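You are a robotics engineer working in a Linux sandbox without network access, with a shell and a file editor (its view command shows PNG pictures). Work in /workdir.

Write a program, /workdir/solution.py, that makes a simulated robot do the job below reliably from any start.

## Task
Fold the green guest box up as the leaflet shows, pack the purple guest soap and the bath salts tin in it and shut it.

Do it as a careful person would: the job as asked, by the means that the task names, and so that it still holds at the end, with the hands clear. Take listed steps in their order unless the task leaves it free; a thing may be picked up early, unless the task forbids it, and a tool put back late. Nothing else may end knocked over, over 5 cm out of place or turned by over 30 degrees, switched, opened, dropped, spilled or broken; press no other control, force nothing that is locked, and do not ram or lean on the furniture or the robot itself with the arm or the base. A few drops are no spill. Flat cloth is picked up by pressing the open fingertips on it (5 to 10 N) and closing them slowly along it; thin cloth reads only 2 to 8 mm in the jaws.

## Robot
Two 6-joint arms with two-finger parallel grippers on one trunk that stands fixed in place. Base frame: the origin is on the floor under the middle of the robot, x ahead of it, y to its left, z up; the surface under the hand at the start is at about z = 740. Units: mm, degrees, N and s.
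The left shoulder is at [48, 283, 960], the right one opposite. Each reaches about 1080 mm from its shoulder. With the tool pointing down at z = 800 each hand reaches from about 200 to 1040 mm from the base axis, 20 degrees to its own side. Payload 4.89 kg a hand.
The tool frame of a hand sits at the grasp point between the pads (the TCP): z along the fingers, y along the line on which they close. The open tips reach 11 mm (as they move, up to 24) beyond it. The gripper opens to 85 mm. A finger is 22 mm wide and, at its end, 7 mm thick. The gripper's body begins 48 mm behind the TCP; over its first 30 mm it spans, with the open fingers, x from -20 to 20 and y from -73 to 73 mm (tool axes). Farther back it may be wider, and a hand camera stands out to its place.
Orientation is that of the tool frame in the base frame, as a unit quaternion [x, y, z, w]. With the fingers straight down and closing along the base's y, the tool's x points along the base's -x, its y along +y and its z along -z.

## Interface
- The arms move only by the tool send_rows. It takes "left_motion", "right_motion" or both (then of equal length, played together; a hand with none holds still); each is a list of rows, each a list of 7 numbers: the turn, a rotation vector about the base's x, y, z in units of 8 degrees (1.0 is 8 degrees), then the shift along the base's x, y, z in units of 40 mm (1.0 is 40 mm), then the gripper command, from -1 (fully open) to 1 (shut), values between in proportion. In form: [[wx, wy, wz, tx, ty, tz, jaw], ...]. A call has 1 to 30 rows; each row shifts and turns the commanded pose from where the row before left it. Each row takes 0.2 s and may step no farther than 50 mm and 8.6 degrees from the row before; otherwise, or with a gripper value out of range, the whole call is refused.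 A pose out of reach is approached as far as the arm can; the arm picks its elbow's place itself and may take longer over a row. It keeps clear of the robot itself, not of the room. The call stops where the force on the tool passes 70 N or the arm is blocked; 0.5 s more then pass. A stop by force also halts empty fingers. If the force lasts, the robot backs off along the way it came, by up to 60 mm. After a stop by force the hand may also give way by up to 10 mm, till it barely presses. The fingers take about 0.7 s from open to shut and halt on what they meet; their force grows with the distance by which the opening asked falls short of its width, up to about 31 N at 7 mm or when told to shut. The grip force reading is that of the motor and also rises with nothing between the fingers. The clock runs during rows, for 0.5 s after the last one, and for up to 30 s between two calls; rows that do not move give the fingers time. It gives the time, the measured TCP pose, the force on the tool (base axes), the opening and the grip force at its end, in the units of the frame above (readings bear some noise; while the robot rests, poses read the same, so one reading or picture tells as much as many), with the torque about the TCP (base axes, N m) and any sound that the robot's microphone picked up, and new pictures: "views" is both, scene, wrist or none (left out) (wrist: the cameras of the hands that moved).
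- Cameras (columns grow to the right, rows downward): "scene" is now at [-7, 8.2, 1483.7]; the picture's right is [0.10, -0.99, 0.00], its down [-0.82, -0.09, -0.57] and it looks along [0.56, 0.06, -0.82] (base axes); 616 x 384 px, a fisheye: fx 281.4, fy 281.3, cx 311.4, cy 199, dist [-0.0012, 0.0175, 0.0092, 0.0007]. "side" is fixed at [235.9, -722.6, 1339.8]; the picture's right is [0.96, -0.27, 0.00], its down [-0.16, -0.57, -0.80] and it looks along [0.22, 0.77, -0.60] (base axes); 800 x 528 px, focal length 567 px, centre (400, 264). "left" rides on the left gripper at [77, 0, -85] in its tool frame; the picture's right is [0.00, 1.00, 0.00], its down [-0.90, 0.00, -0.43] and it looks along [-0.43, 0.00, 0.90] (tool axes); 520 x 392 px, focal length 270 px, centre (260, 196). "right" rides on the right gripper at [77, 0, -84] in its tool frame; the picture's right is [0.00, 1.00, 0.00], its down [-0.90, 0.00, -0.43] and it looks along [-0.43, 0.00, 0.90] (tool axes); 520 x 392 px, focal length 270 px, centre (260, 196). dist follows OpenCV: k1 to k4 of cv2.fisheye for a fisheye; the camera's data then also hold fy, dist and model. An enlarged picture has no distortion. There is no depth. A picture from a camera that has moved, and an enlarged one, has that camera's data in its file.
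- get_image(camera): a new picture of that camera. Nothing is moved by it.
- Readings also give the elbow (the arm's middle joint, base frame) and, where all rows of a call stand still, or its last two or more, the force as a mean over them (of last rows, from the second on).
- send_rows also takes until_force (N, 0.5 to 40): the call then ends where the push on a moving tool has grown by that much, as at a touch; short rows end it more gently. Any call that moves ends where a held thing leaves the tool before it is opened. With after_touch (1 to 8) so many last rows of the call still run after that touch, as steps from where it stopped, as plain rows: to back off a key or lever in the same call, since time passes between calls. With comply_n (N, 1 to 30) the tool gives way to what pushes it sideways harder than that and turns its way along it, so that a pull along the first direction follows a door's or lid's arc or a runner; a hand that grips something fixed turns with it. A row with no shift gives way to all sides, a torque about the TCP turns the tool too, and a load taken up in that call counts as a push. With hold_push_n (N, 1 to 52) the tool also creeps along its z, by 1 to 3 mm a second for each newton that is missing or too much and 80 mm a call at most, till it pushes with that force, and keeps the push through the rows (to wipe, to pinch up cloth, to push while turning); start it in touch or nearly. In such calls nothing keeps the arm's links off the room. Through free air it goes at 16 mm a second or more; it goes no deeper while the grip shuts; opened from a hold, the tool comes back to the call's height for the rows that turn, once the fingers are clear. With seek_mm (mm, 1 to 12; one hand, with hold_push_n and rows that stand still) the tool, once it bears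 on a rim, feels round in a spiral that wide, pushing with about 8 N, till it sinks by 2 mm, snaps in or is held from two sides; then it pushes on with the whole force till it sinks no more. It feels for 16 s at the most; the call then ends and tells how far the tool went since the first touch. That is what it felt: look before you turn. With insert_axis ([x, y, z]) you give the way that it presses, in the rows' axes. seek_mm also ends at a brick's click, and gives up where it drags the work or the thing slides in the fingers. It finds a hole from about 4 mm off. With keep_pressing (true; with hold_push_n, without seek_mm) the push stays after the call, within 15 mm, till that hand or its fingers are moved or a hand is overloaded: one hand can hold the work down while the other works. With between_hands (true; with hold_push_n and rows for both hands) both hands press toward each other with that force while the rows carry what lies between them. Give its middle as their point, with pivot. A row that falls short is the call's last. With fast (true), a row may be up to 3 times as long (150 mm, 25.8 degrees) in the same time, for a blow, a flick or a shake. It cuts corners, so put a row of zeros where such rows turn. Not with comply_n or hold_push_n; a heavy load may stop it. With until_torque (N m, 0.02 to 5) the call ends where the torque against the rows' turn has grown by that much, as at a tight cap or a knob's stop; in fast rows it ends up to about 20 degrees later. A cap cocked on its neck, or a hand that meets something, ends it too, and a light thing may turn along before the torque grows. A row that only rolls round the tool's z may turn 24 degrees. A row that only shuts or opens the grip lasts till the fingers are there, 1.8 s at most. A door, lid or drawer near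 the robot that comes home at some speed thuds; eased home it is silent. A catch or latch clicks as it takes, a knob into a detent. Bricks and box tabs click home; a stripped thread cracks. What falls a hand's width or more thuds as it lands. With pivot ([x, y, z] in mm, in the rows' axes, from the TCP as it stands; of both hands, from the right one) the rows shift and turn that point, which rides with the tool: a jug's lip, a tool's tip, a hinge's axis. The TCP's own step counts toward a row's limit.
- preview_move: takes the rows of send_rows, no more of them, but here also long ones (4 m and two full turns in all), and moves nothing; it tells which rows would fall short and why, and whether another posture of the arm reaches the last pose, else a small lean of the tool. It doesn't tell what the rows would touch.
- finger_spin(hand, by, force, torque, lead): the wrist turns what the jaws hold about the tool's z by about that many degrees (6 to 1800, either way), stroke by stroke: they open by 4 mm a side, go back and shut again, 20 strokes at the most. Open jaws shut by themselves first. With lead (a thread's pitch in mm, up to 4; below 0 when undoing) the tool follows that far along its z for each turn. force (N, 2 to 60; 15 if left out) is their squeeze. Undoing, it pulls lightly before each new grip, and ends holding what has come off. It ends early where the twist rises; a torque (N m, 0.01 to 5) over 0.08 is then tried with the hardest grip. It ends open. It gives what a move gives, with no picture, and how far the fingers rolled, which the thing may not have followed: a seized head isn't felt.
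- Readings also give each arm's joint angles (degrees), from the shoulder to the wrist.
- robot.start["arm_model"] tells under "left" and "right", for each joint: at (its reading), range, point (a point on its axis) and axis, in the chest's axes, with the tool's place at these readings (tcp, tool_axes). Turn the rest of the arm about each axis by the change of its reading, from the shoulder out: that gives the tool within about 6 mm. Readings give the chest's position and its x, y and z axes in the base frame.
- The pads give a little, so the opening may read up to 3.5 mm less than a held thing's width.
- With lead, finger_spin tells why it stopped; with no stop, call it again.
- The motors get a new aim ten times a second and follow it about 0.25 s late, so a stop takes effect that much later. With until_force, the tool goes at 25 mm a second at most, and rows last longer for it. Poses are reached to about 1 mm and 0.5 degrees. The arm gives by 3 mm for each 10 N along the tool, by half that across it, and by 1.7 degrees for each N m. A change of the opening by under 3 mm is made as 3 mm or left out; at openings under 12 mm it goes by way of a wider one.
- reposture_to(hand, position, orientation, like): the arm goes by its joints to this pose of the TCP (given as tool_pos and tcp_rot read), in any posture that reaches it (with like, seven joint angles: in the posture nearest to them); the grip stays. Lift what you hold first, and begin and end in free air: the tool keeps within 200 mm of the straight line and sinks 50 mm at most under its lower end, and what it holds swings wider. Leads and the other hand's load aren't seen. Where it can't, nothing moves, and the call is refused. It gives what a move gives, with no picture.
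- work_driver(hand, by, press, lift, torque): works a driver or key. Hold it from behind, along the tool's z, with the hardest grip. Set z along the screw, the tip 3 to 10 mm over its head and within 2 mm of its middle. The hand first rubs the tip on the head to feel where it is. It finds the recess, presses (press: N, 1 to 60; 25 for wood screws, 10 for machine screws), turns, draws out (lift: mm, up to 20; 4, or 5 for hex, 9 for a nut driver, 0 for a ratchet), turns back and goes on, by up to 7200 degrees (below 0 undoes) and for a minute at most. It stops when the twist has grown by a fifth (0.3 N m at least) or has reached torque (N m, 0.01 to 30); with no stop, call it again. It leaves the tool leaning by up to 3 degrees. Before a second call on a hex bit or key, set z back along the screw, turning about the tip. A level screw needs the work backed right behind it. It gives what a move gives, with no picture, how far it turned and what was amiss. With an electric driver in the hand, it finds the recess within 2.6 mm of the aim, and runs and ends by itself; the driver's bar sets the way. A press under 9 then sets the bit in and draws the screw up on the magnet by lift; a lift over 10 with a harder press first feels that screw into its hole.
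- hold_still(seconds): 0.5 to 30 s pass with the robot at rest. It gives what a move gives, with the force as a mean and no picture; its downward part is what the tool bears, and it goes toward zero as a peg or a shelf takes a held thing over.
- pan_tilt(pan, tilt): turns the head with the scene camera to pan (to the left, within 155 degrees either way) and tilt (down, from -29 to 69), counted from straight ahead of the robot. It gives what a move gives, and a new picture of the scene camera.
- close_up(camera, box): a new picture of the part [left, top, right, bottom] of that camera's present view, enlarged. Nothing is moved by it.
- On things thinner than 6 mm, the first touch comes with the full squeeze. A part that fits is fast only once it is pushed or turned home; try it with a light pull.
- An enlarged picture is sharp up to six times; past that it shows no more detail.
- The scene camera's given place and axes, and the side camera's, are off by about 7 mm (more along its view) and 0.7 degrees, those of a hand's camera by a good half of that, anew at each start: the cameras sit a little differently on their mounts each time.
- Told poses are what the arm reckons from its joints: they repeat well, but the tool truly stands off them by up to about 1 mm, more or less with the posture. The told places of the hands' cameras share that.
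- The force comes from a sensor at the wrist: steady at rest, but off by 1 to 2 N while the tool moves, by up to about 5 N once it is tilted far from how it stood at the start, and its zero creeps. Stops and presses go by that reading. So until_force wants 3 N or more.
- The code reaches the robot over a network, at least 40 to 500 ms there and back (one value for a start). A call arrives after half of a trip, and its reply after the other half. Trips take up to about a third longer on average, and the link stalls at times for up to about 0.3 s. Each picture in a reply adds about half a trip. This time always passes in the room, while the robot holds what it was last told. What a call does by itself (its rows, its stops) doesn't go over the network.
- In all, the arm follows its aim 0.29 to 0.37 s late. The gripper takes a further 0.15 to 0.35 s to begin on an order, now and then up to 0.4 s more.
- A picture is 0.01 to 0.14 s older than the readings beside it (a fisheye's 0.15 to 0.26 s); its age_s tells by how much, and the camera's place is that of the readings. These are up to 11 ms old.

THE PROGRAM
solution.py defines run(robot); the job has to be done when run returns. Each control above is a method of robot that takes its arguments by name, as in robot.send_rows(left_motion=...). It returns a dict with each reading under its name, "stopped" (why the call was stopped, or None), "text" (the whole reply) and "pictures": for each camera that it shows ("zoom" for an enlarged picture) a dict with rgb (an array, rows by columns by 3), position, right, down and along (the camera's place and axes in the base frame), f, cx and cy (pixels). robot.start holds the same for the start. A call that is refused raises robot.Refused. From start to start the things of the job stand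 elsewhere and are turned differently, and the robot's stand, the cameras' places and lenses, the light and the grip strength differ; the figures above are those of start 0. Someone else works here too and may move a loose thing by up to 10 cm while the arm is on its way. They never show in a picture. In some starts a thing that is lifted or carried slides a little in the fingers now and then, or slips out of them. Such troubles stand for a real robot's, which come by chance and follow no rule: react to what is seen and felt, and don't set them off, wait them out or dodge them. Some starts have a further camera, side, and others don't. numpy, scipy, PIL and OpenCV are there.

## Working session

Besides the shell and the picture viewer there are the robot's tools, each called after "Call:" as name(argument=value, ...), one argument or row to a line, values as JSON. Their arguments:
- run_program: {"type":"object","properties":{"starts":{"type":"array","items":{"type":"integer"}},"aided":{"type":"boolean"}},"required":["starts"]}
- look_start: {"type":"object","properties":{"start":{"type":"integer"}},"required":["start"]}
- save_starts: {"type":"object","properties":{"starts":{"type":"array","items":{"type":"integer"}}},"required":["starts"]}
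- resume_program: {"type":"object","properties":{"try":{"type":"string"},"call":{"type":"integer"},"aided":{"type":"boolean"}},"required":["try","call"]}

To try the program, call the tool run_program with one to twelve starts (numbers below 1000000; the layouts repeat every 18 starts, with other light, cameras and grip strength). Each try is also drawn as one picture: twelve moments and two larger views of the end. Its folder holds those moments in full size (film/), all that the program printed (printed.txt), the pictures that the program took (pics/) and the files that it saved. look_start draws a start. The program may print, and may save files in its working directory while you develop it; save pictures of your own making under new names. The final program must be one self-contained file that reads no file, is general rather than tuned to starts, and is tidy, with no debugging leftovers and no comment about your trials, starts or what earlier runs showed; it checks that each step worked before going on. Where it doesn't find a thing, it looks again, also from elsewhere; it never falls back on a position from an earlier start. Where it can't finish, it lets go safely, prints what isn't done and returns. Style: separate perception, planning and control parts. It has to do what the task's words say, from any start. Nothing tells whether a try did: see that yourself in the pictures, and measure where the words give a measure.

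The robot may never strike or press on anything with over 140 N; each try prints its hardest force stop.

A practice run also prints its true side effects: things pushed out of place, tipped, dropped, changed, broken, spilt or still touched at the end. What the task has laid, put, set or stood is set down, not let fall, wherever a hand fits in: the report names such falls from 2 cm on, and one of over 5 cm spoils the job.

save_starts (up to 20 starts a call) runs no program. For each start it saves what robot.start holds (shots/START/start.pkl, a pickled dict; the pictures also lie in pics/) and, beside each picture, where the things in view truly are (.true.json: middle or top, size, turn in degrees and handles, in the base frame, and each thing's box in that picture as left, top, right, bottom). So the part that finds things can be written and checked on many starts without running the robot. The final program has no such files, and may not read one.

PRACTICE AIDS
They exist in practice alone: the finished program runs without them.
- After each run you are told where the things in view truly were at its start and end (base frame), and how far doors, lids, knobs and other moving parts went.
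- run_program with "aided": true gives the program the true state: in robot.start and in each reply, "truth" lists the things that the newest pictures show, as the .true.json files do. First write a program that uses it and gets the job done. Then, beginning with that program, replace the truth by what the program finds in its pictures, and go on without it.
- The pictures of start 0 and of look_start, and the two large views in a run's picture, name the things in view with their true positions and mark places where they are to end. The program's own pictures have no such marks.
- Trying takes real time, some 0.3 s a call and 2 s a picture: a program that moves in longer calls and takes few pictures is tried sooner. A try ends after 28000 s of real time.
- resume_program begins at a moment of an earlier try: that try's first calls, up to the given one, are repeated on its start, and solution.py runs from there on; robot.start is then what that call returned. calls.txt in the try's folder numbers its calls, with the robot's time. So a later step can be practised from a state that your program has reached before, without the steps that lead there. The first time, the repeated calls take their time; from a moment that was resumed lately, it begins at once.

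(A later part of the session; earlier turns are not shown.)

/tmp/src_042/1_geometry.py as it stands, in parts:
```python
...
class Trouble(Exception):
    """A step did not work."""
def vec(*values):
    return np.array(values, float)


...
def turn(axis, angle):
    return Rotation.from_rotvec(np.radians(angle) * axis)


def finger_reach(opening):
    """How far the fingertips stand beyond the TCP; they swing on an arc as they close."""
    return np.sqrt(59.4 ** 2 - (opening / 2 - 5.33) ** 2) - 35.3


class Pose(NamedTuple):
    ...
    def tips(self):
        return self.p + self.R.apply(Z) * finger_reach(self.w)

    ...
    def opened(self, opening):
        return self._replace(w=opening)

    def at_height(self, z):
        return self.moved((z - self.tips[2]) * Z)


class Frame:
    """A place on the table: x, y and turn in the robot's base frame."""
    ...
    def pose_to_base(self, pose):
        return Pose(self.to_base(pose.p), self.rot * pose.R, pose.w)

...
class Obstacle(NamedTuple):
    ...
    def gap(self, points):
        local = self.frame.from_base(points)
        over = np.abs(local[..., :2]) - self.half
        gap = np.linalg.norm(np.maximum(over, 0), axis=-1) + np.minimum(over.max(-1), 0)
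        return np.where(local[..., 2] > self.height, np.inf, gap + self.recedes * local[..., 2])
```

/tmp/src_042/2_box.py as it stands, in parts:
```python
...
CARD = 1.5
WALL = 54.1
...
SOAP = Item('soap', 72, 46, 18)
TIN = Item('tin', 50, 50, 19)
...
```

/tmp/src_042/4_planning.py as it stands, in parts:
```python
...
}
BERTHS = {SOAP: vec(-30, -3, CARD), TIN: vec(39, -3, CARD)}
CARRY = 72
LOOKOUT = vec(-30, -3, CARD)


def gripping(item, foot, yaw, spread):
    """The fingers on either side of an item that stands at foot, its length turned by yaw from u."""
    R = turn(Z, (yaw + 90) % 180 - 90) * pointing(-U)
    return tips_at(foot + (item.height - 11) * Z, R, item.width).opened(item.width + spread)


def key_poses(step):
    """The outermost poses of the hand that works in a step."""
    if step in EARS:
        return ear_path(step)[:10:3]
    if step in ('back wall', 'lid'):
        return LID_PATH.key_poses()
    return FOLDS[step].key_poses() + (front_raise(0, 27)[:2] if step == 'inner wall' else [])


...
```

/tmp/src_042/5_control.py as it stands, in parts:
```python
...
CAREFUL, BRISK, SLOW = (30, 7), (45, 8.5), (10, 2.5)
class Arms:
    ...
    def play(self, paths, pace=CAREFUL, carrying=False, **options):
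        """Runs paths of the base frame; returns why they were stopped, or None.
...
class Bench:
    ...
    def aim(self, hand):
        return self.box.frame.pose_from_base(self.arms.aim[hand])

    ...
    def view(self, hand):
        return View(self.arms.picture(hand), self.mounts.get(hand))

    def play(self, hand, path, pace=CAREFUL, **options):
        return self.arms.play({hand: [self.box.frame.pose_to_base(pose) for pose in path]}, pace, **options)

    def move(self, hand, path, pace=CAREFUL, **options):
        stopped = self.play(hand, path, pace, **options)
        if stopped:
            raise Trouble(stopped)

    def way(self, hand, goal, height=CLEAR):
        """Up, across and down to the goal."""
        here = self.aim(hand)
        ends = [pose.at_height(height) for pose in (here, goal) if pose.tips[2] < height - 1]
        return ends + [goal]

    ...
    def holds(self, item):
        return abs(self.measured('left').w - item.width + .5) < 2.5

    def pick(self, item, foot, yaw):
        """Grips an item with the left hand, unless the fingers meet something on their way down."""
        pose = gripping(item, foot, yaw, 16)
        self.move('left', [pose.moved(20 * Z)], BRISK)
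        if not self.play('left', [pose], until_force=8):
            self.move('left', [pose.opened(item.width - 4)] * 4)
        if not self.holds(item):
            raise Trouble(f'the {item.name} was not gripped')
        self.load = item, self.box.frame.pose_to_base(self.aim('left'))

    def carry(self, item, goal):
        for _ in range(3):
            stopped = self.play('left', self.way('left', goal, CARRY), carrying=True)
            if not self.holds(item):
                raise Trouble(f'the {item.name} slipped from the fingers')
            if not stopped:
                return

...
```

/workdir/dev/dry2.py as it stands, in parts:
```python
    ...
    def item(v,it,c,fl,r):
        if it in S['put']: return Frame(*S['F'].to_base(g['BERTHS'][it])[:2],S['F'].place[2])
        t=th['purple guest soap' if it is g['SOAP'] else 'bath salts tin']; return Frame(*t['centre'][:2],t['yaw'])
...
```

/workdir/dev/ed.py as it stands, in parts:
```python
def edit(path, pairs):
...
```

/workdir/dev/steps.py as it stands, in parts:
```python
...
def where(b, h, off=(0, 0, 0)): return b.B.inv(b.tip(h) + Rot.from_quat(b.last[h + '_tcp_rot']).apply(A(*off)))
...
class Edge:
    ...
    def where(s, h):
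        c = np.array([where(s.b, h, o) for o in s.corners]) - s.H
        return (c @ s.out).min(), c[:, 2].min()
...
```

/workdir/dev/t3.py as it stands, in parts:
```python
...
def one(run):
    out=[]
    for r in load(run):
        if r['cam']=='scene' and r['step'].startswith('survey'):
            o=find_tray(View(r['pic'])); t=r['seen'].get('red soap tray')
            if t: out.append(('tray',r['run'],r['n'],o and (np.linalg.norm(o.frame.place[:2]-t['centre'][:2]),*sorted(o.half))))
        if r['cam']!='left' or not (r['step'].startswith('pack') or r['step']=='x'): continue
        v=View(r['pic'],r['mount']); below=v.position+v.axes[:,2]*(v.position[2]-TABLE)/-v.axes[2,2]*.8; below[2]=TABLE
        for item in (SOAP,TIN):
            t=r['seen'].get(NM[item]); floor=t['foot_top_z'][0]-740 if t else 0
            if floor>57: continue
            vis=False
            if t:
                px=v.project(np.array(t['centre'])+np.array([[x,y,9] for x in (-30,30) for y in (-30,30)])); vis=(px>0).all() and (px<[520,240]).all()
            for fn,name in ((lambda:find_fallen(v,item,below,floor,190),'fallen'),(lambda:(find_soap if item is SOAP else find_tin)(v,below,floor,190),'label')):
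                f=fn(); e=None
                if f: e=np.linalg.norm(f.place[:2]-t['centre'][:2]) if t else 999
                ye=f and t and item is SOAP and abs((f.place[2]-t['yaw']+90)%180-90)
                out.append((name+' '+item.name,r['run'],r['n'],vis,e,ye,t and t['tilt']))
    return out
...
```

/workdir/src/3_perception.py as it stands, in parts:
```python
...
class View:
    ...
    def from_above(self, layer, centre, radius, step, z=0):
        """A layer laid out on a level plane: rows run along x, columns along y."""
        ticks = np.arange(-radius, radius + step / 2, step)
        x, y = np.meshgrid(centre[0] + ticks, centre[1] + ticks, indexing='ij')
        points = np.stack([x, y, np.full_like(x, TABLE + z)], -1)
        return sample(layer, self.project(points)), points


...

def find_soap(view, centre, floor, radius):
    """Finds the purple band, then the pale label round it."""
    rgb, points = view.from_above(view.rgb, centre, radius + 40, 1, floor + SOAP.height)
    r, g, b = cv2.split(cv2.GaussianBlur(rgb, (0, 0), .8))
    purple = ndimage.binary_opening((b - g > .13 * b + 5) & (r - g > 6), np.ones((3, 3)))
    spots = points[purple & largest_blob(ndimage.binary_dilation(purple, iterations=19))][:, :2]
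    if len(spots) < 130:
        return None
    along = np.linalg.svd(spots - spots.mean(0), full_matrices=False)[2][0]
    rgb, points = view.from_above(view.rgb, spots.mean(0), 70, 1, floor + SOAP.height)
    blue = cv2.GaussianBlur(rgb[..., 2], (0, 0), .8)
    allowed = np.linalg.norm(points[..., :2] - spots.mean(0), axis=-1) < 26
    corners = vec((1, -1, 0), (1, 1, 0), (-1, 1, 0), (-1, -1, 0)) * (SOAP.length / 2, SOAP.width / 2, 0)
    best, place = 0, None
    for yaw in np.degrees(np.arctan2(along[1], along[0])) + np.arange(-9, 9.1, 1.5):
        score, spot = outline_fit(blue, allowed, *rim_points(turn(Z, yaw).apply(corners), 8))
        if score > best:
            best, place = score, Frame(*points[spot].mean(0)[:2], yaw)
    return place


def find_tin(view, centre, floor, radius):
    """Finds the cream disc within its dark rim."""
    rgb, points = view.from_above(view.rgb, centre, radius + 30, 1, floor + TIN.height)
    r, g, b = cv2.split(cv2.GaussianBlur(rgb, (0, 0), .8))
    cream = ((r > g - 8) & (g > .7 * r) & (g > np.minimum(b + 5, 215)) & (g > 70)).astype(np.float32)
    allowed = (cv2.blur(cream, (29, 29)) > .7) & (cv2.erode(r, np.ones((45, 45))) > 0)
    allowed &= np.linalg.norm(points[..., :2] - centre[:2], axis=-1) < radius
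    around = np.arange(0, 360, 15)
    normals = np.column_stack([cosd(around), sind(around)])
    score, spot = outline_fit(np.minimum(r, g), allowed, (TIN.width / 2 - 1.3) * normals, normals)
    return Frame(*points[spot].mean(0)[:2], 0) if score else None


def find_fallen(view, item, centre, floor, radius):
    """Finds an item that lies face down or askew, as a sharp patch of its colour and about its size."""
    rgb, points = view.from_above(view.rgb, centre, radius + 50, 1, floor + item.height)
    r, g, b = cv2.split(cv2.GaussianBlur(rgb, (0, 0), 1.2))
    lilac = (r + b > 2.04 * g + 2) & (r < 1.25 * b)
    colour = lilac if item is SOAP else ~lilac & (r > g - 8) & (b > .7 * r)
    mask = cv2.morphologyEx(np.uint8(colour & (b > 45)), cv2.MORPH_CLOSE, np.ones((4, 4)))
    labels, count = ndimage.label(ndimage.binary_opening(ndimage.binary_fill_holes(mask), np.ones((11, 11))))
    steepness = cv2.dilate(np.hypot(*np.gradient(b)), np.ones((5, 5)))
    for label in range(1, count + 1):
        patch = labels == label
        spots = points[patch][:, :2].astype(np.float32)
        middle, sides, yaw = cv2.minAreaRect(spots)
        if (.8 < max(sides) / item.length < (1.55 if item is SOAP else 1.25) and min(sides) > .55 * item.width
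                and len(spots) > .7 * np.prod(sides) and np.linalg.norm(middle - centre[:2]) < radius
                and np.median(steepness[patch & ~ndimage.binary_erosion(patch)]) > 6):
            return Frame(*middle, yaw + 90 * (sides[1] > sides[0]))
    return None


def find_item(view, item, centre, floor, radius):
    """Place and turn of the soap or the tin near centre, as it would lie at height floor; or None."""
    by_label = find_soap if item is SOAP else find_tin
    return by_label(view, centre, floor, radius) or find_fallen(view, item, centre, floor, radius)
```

View /workdir/dev/a.png

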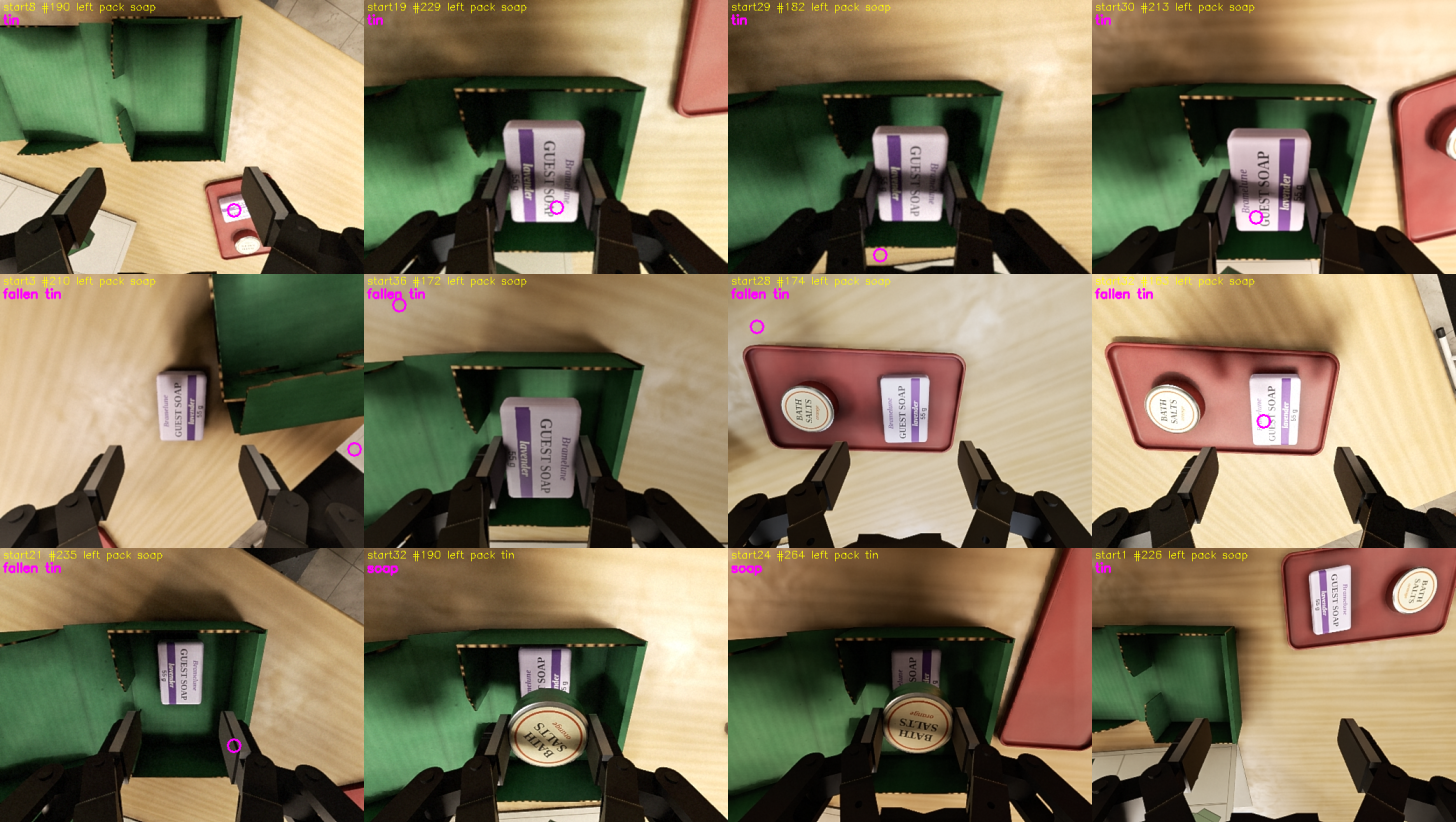

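```bash
cd /workdir; python3 - <<'E'
exec(open('dev/ed.py').read())
edit('1_geometry.py',[
('''def finger_reach(opening):''','''def rectangle_gap(points, half):
    """Distance from a level rectangle round the origin; below 0 within it."""
    over = np.abs(points[..., :2]) - half
    return np.linalg.norm(np.maximum(over, 0), axis=-1) + np.minimum(over.max(-1), 0)


def finger_reach(opening):'''),
('''        over = np.abs(local[..., :2]) - self.half
        gap = np.linalg.norm(np.maximum(over, 0), axis=-1) + np.minimum(over.max(-1), 0)
        return np.where(local[..., 2] > self.height, np.inf, gap + self.recedes * local[..., 2])
''','''        gap = rectangle_gap(local, self.half) + self.recedes * local[..., 2]
        return np.where(local[..., 2] > self.height, np.inf, gap)
''')])
edit('3_perception.py',[
('''def find_soap(view, centre, floor, radius):
    """Finds the purple band, then the pale label round it."""
    rgb, points = view.from_above(view.rgb, centre, radius + 40, 1, floor + SOAP.height)
    r, g, b = cv2.split(cv2.GaussianBlur(rgb, (0, 0), .8))
    purple = ndimage.binary_opening((b - g > .13 * b + 5) & (r - g > 6), np.ones((3, 3)))
''','''def purple_band(r, g, b):
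    return ndimage.binary_opening((b - g > .13 * b + 5) & (r - g > 6), np.ones((3, 3)))


def find_soap(view, centre, floor, radius):
    """Finds the purple band, then the pale label round it."""
    rgb, points = view.from_above(view.rgb, centre, radius + 40, 1, floor + SOAP.height)
    purple = purple_band(*cv2.split(cv2.GaussianBlur(rgb, (0, 0), .8)))
'''),
('''    """Finds the cream disc within its dark rim."""''','''    """Finds the cream disc, white in a glare, within its dark rim."""'''),
('''    allowed &= np.linalg.norm(points[..., :2] - centre[:2], axis=-1) < radius
''','''    allowed &= ~ndimage.maximum_filter(purple_band(r, g, b), 31)
    allowed &= np.linalg.norm(points[..., :2] - centre[:2], axis=-1) < radius
'''),
(('def find_fallen','def find_item'),'''def find_fallen(view, item, centre, floor, radius):
    """Finds an item that lies face down or askew, as a sharp patch of its colour and about its shape."""
    rgb, points = view.from_above(view.rgb, centre, radius + 50, 1, floor + item.height)
    r, g, b = cv2.split(cv2.GaussianBlur(rgb, (0, 0), 1.2))
    lilac = (r + b > 2.04 * g + 2) & (r < 1.25 * b)
    colour = lilac if item is SOAP else ~lilac & (r > g - 8) & (b > .68 * r)
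    longest, fullest = (1.55, 1.1) if item is SOAP else (1.25, .88)
    mask = ndimage.binary_fill_holes(ndimage.binary_closing(colour & (b > 45), np.ones((4, 4))))
    labels, count = ndimage.label(ndimage.binary_opening(mask, np.ones((11, 11))))
    steepness = cv2.dilate(np.hypot(*np.gradient(b)), np.ones((5, 5)))
    for label in range(1, count + 1):
        patch = labels == label
        spots = points[patch][:, :2].astype(np.float32)
        middle, sides, yaw = cv2.minAreaRect(spots)
        whole = b[ndimage.binary_dilation(patch, iterations=4)].min() > 0
        if (whole and .85 < max(sides) / item.length < longest and min(sides) > .65 * item.width
                and .7 < len(spots) / np.prod(sides) < fullest and np.linalg.norm(middle - centre[:2]) < radius
                and np.percentile(steepness[patch & ~ndimage.binary_erosion(patch)], 30) > 5):
            return Frame(*middle, yaw + 90 * (sides[1] > sides[0]))
    return None


''')])
E
cat dev/ed.py; grep -n "def find_item" -A5 src/3_perception.py; sed -i 's/(px<\[520,240\])/(px<[520,262])/' dev/t3.py; time timeout 570 python3 dev/t3.py
```

```text
def edit(path, pairs):
    path='/workdir/src/'+path; s=open(path).read()
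    for a,b in pairs:
        if isinstance(a,tuple):
            i=s.index(a[0]); j=s.index(a[1],i) if a[1] else len(s); s=s[:i]+b+s[j:]
        else:
            assert s.count(a)==1,(path,a,s.count(a)); s=s.replace(a,b)
    open(path,'w').write(s)
317:def find_item(view, item, centre, floor, radius):
318-    """Place and turn of the soap or the tin near centre, as it would lie at height floor; or None."""
319-    by_label = find_soap if item is SOAP else find_tin
320-    return by_label(view, centre, floor, radius) or find_fallen(view, item, centre, floor, radius)
321-
322-
tray 35 none [] [[2.0653299332375874, 56.79080581665039, 102.71997833251953], [7.810288749802263, 58.44325256347656, 106.0], [20.56611603177652, 61.05417251586914, 108.64717864990234]]
label soap visible 293 found 274 err [1.2 2.3 4.6] yaw [0.3 0.8 4.7]
   wrong [('031_start12', 200, 24), ('031_start12', 213, 26)]
   flipped [('043', 188, None), ('043', 203, None), ('044', 197, None), ('044', 199, None), ('044', 215, None), ('044', 217, None), ('044', 224, None)]
   missed [('037_start26', 205), ('041_start23', 209), ('041_start23', 210), ('042_start32', 190), ('042_start34', 224), ('042_start34', 225), ('043_start21', 244), ('043_start21', 245), ('043_start24', 264), ('043_start24', 265)]
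fallen soap visible 293 found 239 err [1.9 3.2 5.6] yaw [0.5 2.  5.6]
   wrong []
   flipped [('043', 188, np.float64(1.1)), ('043', 203, np.float64(1.5)), ('044', 197, np.float64(2.4)), ('044', 199, np.float64(2.2)), ('044', 215, None), ('044', 217, np.float64(0.9)), ('044', 224, np.float64(3.5))]
label tin visible 205 found 201 err [1.  1.7 2.9] yaw 
   wrong [('037_start19', 229, 307), ('041_start29', 182, 435), ('041_start29', 183, 433), ('042_start30', 213, 221), ('042_start30', 214, 220)]
   flipped [('044', 215, np.float64(2.1)), ('044', 217, np.float64(1.5))]
   missed [('031_start1', 226), ('031_start1', 239), ('031_start3', 166), ('031_start3', 179)]
fallen tin visible 205 found 191 err [1.1 1.9 5. ] yaw 
   wrong [('037_start19', 228, 308), ('041_start23', 200, 322), ('042_start32', 163, 83), ('043_start21', 235, 349)]
   flipped [('044', 215, None), ('044', 217, np.float64(1.1))]
real	1m23.796s
user	2m36.986s
sys	0m6.330s
```

```bash
cd /workdir; python3 - <<'E'
exec(open('dev/ed.py').read())
edit('4_planning.py',[
('''BERTHS = {SOAP: vec(-30, -3, CARD), TIN: vec(39, -3, CARD)}
CARRY = 72
LOOKOUT = vec(-30, -3, CARD)
''','''SOAP_BERTH = vec(-30, -3, CARD)
CARRY = 85
'''),
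('''def key_poses(step):''','''def wall_gap(points):
    """Distance from the folded box's walls; below 0 within them."""
    return rectangle_gap(points + V, (80, 57))


def lies_inside(item, foot, yaw):
    if item is TIN:
        return wall_gap(foot) < 4 - item.width / 2
    corners = vec(*product((-item.length / 2, item.length / 2), (-item.width / 2, item.width / 2), [0]))
    return wall_gap(foot + turn(Z, yaw).apply(corners)).max() < 5


def best_grip(item, foot, yaw):
    """The turn of the hand at which the backs of its fingers keep off the walls, and the room that they lack."""
    backs = vec(*product((-12, 12), (-item.width / 2 - 28, item.width / 2 + 28), [0]))

    def lack(turned):
        return max(0, -(wall_gap(foot + turn(Z, turned).apply(backs)) * np.sign(wall_gap(foot))).min())

    best = min([yaw] if item is SOAP else sorted(range(-90, 90, 15), key=abs), key=lack)
    return best, lack(best)


def tin_berth(soap, yaw):
    """Beside the soap and clear of the wings and the flap; on the soap if that leaves no room."""
    spots = vec(*product(range(-45, 46, 2), range(-27, 22, 6), [CARD]))
    free = np.minimum(rectangle_gap(turn(Z, -yaw).apply(spots - soap), (SOAP.length / 2, SOAP.width / 2)),
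                      -rectangle_gap(spots + 3 * V, (72, 54))) - TIN.width / 2
    choices = [(min(room, 8) - lack - abs(spot[1] + 3) / 5, tuple(spot))
               for spot, room in zip(spots, free) if room > 2 and (lack := best_grip(TIN, spot, 0)[1]) < 9]
    return vec(*max(choices)[1]) if choices else np.clip(soap, spots[0], spots[-1]) + SOAP.height * Z


def key_poses(step):''')])
edit('5_control.py',[
(('    def pick(self','    def carry('),'''    def pick(self, item, foot, yaw):
        """Grips an item with the left hand; fingers that meet a wall on their way down try it narrower."""
        pose = gripping(item, foot, yaw, 16)
        self.move('left', self.way('left', pose.at_height(WALL + 10), CARRY), BRISK)
        if self.play('left', [pose], until_force=8):
            self.move('left', [self.aim('left').opened(item.width + 5)] * 3)
            self.play('left', [pose.opened(item.width + 5)], until_force=8)
        low_enough = self.aim('left').p[2] < pose.p[2] + 5 or self.aim('left').tips[2] > WALL - 5
        if low_enough:
            self.move('left', [self.aim('left').opened(item.width - 4)] * 4)
        if not self.holds(item):
            raise Trouble(f'the {item.name} was not gripped')
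        self.load = item, self.box.frame.pose_to_base(self.aim('left'))

''')])
E
sed -n '/def pick/,/def put_back/p' src/5_control.py | head -5
```

```text
    def pick(self, item, foot, yaw):
        """Grips an item with the left hand; fingers that meet a wall on their way down try it narrower."""
        pose = gripping(item, foot, yaw, 16)
        self.move('left', self.way('left', pose.at_height(WALL + 10), CARRY), BRISK)
        if self.play('left', [pose], until_force=8):
```

```bash
cd /workdir; wc -l src/*; cat src/6_job.py
```

```text
  120 src/1_geometry.py
  152 src/2_box.py
  322 src/3_perception.py
  438 src/4_planning.py
  292 src/5_control.py
  347 src/6_job.py
 1671 total


# ======================================================================================
# The job
# ======================================================================================

ANY_ANGLE = range(0, 112, 3)
FRONT = {'front wall': range(0, 57, 4), 'inner wall': range(18, 91, 5)}
REAR = {'back wall': range(0, 91, 6), 'lid': range(0, 91, 6)}


class Job:
    """The steps of the leaflet and the packing, each with its check."""

    def __init__(self, robot):
        self.robot = robot
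        self.bench = Bench(robot)
        self.box = self.bench.box
        self.tray = self.placer = None
        self.failures = 0

    def survey(self):
        """Finds the blank and what stands round it, and calibrates the hands' cameras on it."""
        bench, box = self.bench, self.box
        bench.park(*HANDS)
        for pan in (0, -20, 20):
            view = View(self.robot.pan_tilt(pan=pan, tilt=57)['pictures']['scene'])
            rough = rough_frame(view, box, 300, range(-180, 180, 4))
            if rough:
                break
        else:
            raise Trouble('the flat box was not found')
        seen = fit_box([view], rough, {})
        box.frame = rough = seen.frame if seen else rough
        found = [find_tray(view), find_leaflet(view, rough)]
        self.calibrate('right')
        error = box.frame.place - rough.place
        error = error * (1, 1, 0) * (np.linalg.norm(error[:2]) < 25)
        found = [each and each._replace(frame=Frame(*each.frame.place + error)) for each in found]
        self.tray = found[0]
        self.placer = Placer([each for each in found if each], box.frame)
        bench.park('right')
        origin = box.frame.origin
        self.calibrate('left')
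        if np.linalg.norm(origin - box.frame.origin) < 4:
            bench.arms.offset['left'] = origin - box.frame.origin

    def calibrate(self, hand):
        bench, box = self.bench, self.box
        views = []
        for pose in overviews(hand):
            bench.travel(hand, pose)
            views.append(bench.view(hand))
        start = rough_frame(views[0], box, 132, range(-32, 33, 4))
        seen = start and fit_box(views, start, {}, calibrate=True)
        if not seen:
            raise Trouble(f'the {hand} camera did not find the flat box')
        box.frame, bench.mounts[hand] = seen.frame, seen.mount

    def glance(self, hand):
        """Corrects the box's place from where the hand is; returns the view and whether it could."""
        view, held = self.bench.view(hand), self.bench.held
        seen = locate_box(view, self.box, bool(held))
        if seen:
            self.box.frame = seen.frame
            if held and np.linalg.norm((self.bench.aim(held.hand).p - held.pose.p)[:2]) > 20:
                raise Trouble('the box has moved from under the hand')
        return view, bool(seen)

    def find_box(self, hand):
        if self.glance(hand)[1]:
            return
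        self.bench.park(other(hand))
        for pose in overviews(hand):
            self.bench.travel(hand, pose.opened(self.bench.aim(hand).w))
            if self.glance(hand)[1]:
                return
        raise Trouble('the box was not found')

    def measure(self, hand, ranges, good=lambda angles: True):
        """Reads the angles of worked creases; looks again from elsewhere unless they are plain and good."""
        bench, box = self.bench, self.box
        here = bench.aim(hand)
        camera = here.R.apply(U)
        for shift in (0 * Z, 20 * Z + 45 * camera, 35 * Z + 50 * OWN_SIDE[hand], 45 * Z + 70 * camera):
            if shift.any():
                bench.travel(hand, here.moved(shift).opened(85))
            found = crease_angles(self.glance(hand)[0], box, ranges)
            if found:
                box.angles.update(found)
                box.unsure -= set(found)
                if good(box.angles):
                    return
        raise Trouble(f'the {" and the ".join(ranges)} did not stay as folded')

    def make_room(self, step):
        """Slides the box to where the hands can do the step, if they cannot where it lies."""
        bench, hand = self.bench, HOLDS[step].hand
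        steps = list(HOLDS)[list(HOLDS).index(step):]
        for _ in range(4):
            goal = self.placer.better_place(self.box, steps, 18 if self.failures else 9)
            if not goal:
                return
            bench.release()
            bench.park(other(hand))
            bench.travel(hand, dragging(hand).at_height(CLEAR))
            self.find_box(hand)
            bench.drag(hand, goal)
            self.find_box(hand)

    def hold_for(self, step):
        bench, hold = self.bench, HOLDS[step]
        if bench.held is hold:
            return
        if bench.held and bench.held.hand == hold.hand and abs(bench.held.pose.p - hold.pose.p)[1] < 20:
            bench.release(20)
            bench.hold(hold, 20)
            return
        bench.release()
        bench.park(other(hold.hand))
        bench.travel(hold.hand, hold.pose.at_height(max(CLEAR, hold.pose.tips[2] + 70)))
        self.find_box(hold.hand)
        bench.hold(hold)

    def lift_edge(self, name):
        """Gets the fingers behind a panel's edge; returns its angle then and the shift of the path."""
        bench, fold, angle = self.bench, FOLDS[name], self.box.angles.get(name, 0)
        self.box.unsure.add(name)
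        if angle > 12:
            bench.travel(fold.hand, fold.behind(angle))
            return min(angle, 80) - 8, 0 * Z
        for skim in (.3, 0, .5, -.3, .2, .6):
            self.glance(fold.hand)
            shift = bench.lift_edge(fold, skim)
            if shift is not None:
                return 35, shift
        raise Trouble(f'the edge of the {name} could not be lifted')

    def fold_edge(self, name):
        bench, box, fold = self.bench, self.box, FOLDS[name]
        self.make_room(name)
        self.hold_for(name)
        bench.travel(fold.hand, fold.beside(bench.GAP, CLEAR))
        if name in box.unsure:
            self.measure(fold.hand, {name: ANY_ANGLE})
        if box.angles.get(name, 0) < fold.least:
            angle, shift = self.lift_edge(name)
            bench.move(fold.hand, [pose.moved(shift) for pose in fold.sweep(angle) + fold.retreat()])
            box.angles[name] = fold.rest
            self.measure(fold.hand, {name: ANY_ANGLE}, lambda angles: angles[name] >= fold.least)

    def fold_ear(self, name):
        bench, hand = self.bench, other(HOLDS[name].hand)
        rest, least = (92, 85) if 'back' in name else (89, 80)
        self.make_room(name)
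        self.hold_for(name)
        path = ear_path(name)
        bench.travel(hand, path[0].at_height(CLEAR))
        self.glance(hand)
        self.box.unsure.add(name)
        bench.move(hand, path)
        self.box.angles[name] = rest
        self.measure(hand, {name: ANY_ANGLE}, lambda angles: angles[name] > least)

    def raise_front_wall(self):
        """Breaks the front wall's crease, unless it rests well off the table already."""
        bench, box = self.bench, self.box
        self.hold_for('inner wall')
        bench.travel('left', tips_at((0, 90, 140), pointing(V), 36))
        if box.unsure:
            self.measure('left', FRONT)
        if box.angles.get('front wall', 0) < 37:
            path = front_raise(box.angles.get('front wall', 0), box.angles['inner wall'])
            bench.travel('left', path[0].at_height(CLEAR))
            self.glance('left')
            box.unsure.update(FRONT)
            bench.move('left', path)
            box.angles['front wall'] = 42
        bench.travel('left', tips_at((0, 200, CLEAR + 10), pointing(-U)))
        bench.release()

    def roll_front_wall(self):
        bench, box = self.bench, self.box
        self.raise_front_wall()
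        bench.travel('right', drawing(72, CLEAR - 50))
        self.measure('right', FRONT, lambda angles: angles['front wall'] > 25)
        bench.draw_sides()
        box.unsure.update(FRONT)
        path = front_roll(box.angles['front wall'], box.angles['inner wall'] + box.angles.get('wall top', 0))
        bench.travel('left', path[0])
        bench.move('left', path)
        bench.pinch_front_wall()
        box.angles.update(UNLOCKED)
        if not bench.seat_tabs():
            raise Trouble('the tabs did not click into their slots')
        box.angles.update(LOCKED)
        box.unsure.clear()
        bench.leave_back_ears()
        bench.park('right')
        bench.travel('left', dragging('left').at_height(CLEAR))
        self.find_box('left')

    def measure_rear(self, good=lambda angles: True):
        self.bench.travel('right', tips_at((10, -110, 220), pointing(-U), 40))
        self.measure('right', REAR, good)

    def crease_back_wall(self):
        """Breaks the back wall's crease while the empty box can still be held by its base."""
        bench, box = self.bench, self.box
        if box.unsure:
            self.measure_rear()
        self.make_room('lid')
        self.hold_for('back wall')
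        path = LID_PATH.swing(*(box.angles.get(name, 0) for name in (*REAR, 'flap')))
        bench.travel('right', path[0].backed(55))
        self.glance('right')
        box.unsure.update(REAR)
        bench.move('right', path)
        box.angles.update({'back wall': 32, 'flap': box.angles['flap'] - 4})
        self.measure_rear(lambda angles: angles['back wall'] > max(16, angles['lid']))

    def spot(self, item, near, radius):
        """The foot and the turn of an item that stands about at near, as the left camera sees it from here."""
        frame = self.box.frame
        found = find_item(self.bench.view('left'), item, frame.to_base(near), near[2], radius)
        if found:
            yaw = (found.place[2] - frame.place[2] + 90) % 180 - 90
            return frame.from_base(found.origin) + near[2] * Z, yaw * (item is SOAP)
        return None

    def on_floor(self, point):
        """The point of the tray, the base or the table under a point."""
        point = point * (1, 1, 0)
        if self.tray and self.tray.gap(self.box.frame.to_base(point)) < -8:
            return point + TRAY_FLOOR * Z
        return point + CARD * Z * (abs(point[0]) < 81 and -233 < point[1] < 62)

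    def search(self, item):
        """Looks for an item on the tray, then in the box and on the table round both."""
        tray = self.box.frame.from_base(self.tray.frame.origin) if self.tray else 300 * V
        for centre in (tray, 0 * V, tray / 2, tray + 100 * V, tray - 100 * U, tray + 70 * U):
            self.bench.travel('left', tips_at(centre + (20, 0, 170), pointing(-U), 85))
            found = self.spot(item, self.on_floor(centre), 190)
            if found:
                return found
        raise Trouble(f'the {item.name} was not found')

    def fetch(self, item):
        """Hovers over the item until it is seen to lie still under the hand, and grips it."""
        foot, yaw = self.search(item)
        for _ in range(5):
            before = self.on_floor(foot)
            self.bench.travel('left', gripping(item, before, yaw, 30).at_height(85))
            foot, yaw = self.spot(item, before, 120) or self.search(item)
            if np.linalg.norm(foot - before) < 8:
                break
        self.bench.pick(item, self.on_floor(foot), yaw)

    def pack(self, item):
        bench, berth = self.bench, BERTHS[item]
        bench.release()
        bench.park('right')
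        self.fetch(item)
        goal, lookout = (gripping(item, foot, 0, -4) for foot in (berth, LOOKOUT))
        bench.carry(item, lookout.at_height(CARRY))
        self.find_box('left')
        hanging = bench.aim('left').tips - (goal.tips - berth)
        foot, _ = self.spot(item, hanging, 25) or (hanging, 0)
        bench.carry(item, goal.at_height(CARRY).moved((hanging - foot) * U))
        if not bench.set_down(item, goal.tips[2]):
            raise Trouble(f'the {item.name} slipped from the fingers')
        bench.travel('left', lookout.at_height(CLEAR).opened(bench.aim('left').w))
        self.find_box('left')
        found = self.spot(item, berth, 60)
        if not found or np.linalg.norm((found[0] - berth) * (1, .3, 0)) > 5 or abs(found[1]) > 12:
            raise Trouble(f'the {item.name} does not lie in its place')

    def shut_lid(self):
        bench, box, path = self.bench, self.box, LID_PATH
        if box.unsure:
            self.measure_rear()
        self.hold_for('lid')
        push, tuck = path.wings_in(box.angles['back wall'], box.angles['lid']), path.flap_in()
        bench.move('right', bench.way('right', push[0], 220), BRISK)
        self.glance('right')
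        box.unsure.update(REAR)
        bench.move('right', push[:2])
        free = bench.force('right')
        for what, part in (('wings', push[2:]), ('flap', tuck[:-3]), ('flap', tuck[-3:])):
            bench.move('right', part)
            if np.linalg.norm(bench.force('right') - free) > 12:
                raise Trouble(f'the {what} did not go in')
        bench.move('right', path.down())
        bench.move('right', [bench.aim('right').moved(z * Z) for z in (3, 10, 30, 80)])
        box.angles.update(SHUT)
        bench.release()
        bench.park('left')
        bench.travel('right', tips_at((-15, 0, 140), pointing(-U, 22, -U), 85))
        self.measure('right', {'lid': range(20, 97, 2)}, lambda angles: angles['lid'] > 84)

    def steps(self):
        return ([('finding the flat box', self.survey)]
                + [(f'folding the {name} up', partial(self.fold_edge, name)) for name in ('near side', 'far side')]
                + [(f'folding the {name} in', partial(self.fold_ear, name)) for name in EARS]
                + [('lifting the inner wall', partial(self.fold_edge, 'inner wall')),
                   ('locking the front wall', self.roll_front_wall)]
                + [(f'folding the {name} up', partial(self.fold_edge, name))
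                   for name in ('near wing', 'far wing', 'flap')]
                + [('creasing the back wall', self.crease_back_wall)]
                + [(f'packing the {item.name}', partial(self.pack, item)) for item in BERTHS]
                + [('shutting the lid', self.shut_lid)])

    def let_go(self):
        """The working hand first, so that the box is held until nothing pushes it."""
        bench = self.bench
        holder = bench.held.hand if bench.held else 'left'
        bench.held = None
        bench.put_back()
        for hand in (other(holder), holder):
            pose = bench.aim(hand)
            if pose.tips[2] < 200:
                pose = pose.opened(min(85, pose.w + 14))
                bench.play(hand, [pose.moved(3 * Z)] * 3 + [pose.moved(15 * Z), pose.at_height(200)])
            bench.play(hand, [self.box.frame.pose_from_base(parked(hand))], BRISK)

    def attempt(self, action, tries=4):
        """Runs a step, again from free hands if need be; returns its last trouble, or None."""
        for self.failures in range(tries):
            try:
                action()
                return None
            except (Trouble, self.robot.Refused) as trouble:
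                last = trouble
                self.let_go()
        return last


def run(robot):
    job = Job(robot)
    steps = job.steps()
    for index, (name, action) in enumerate(steps):
        trouble = job.attempt(action)
        if trouble:
            print(f'Gave up {name}: {trouble}. Not done: ' + ', '.join(name for name, _ in steps[index:]) + '.')
            return
    job.bench.park(*HANDS)
    print('The box is folded, packed and shut.')
```

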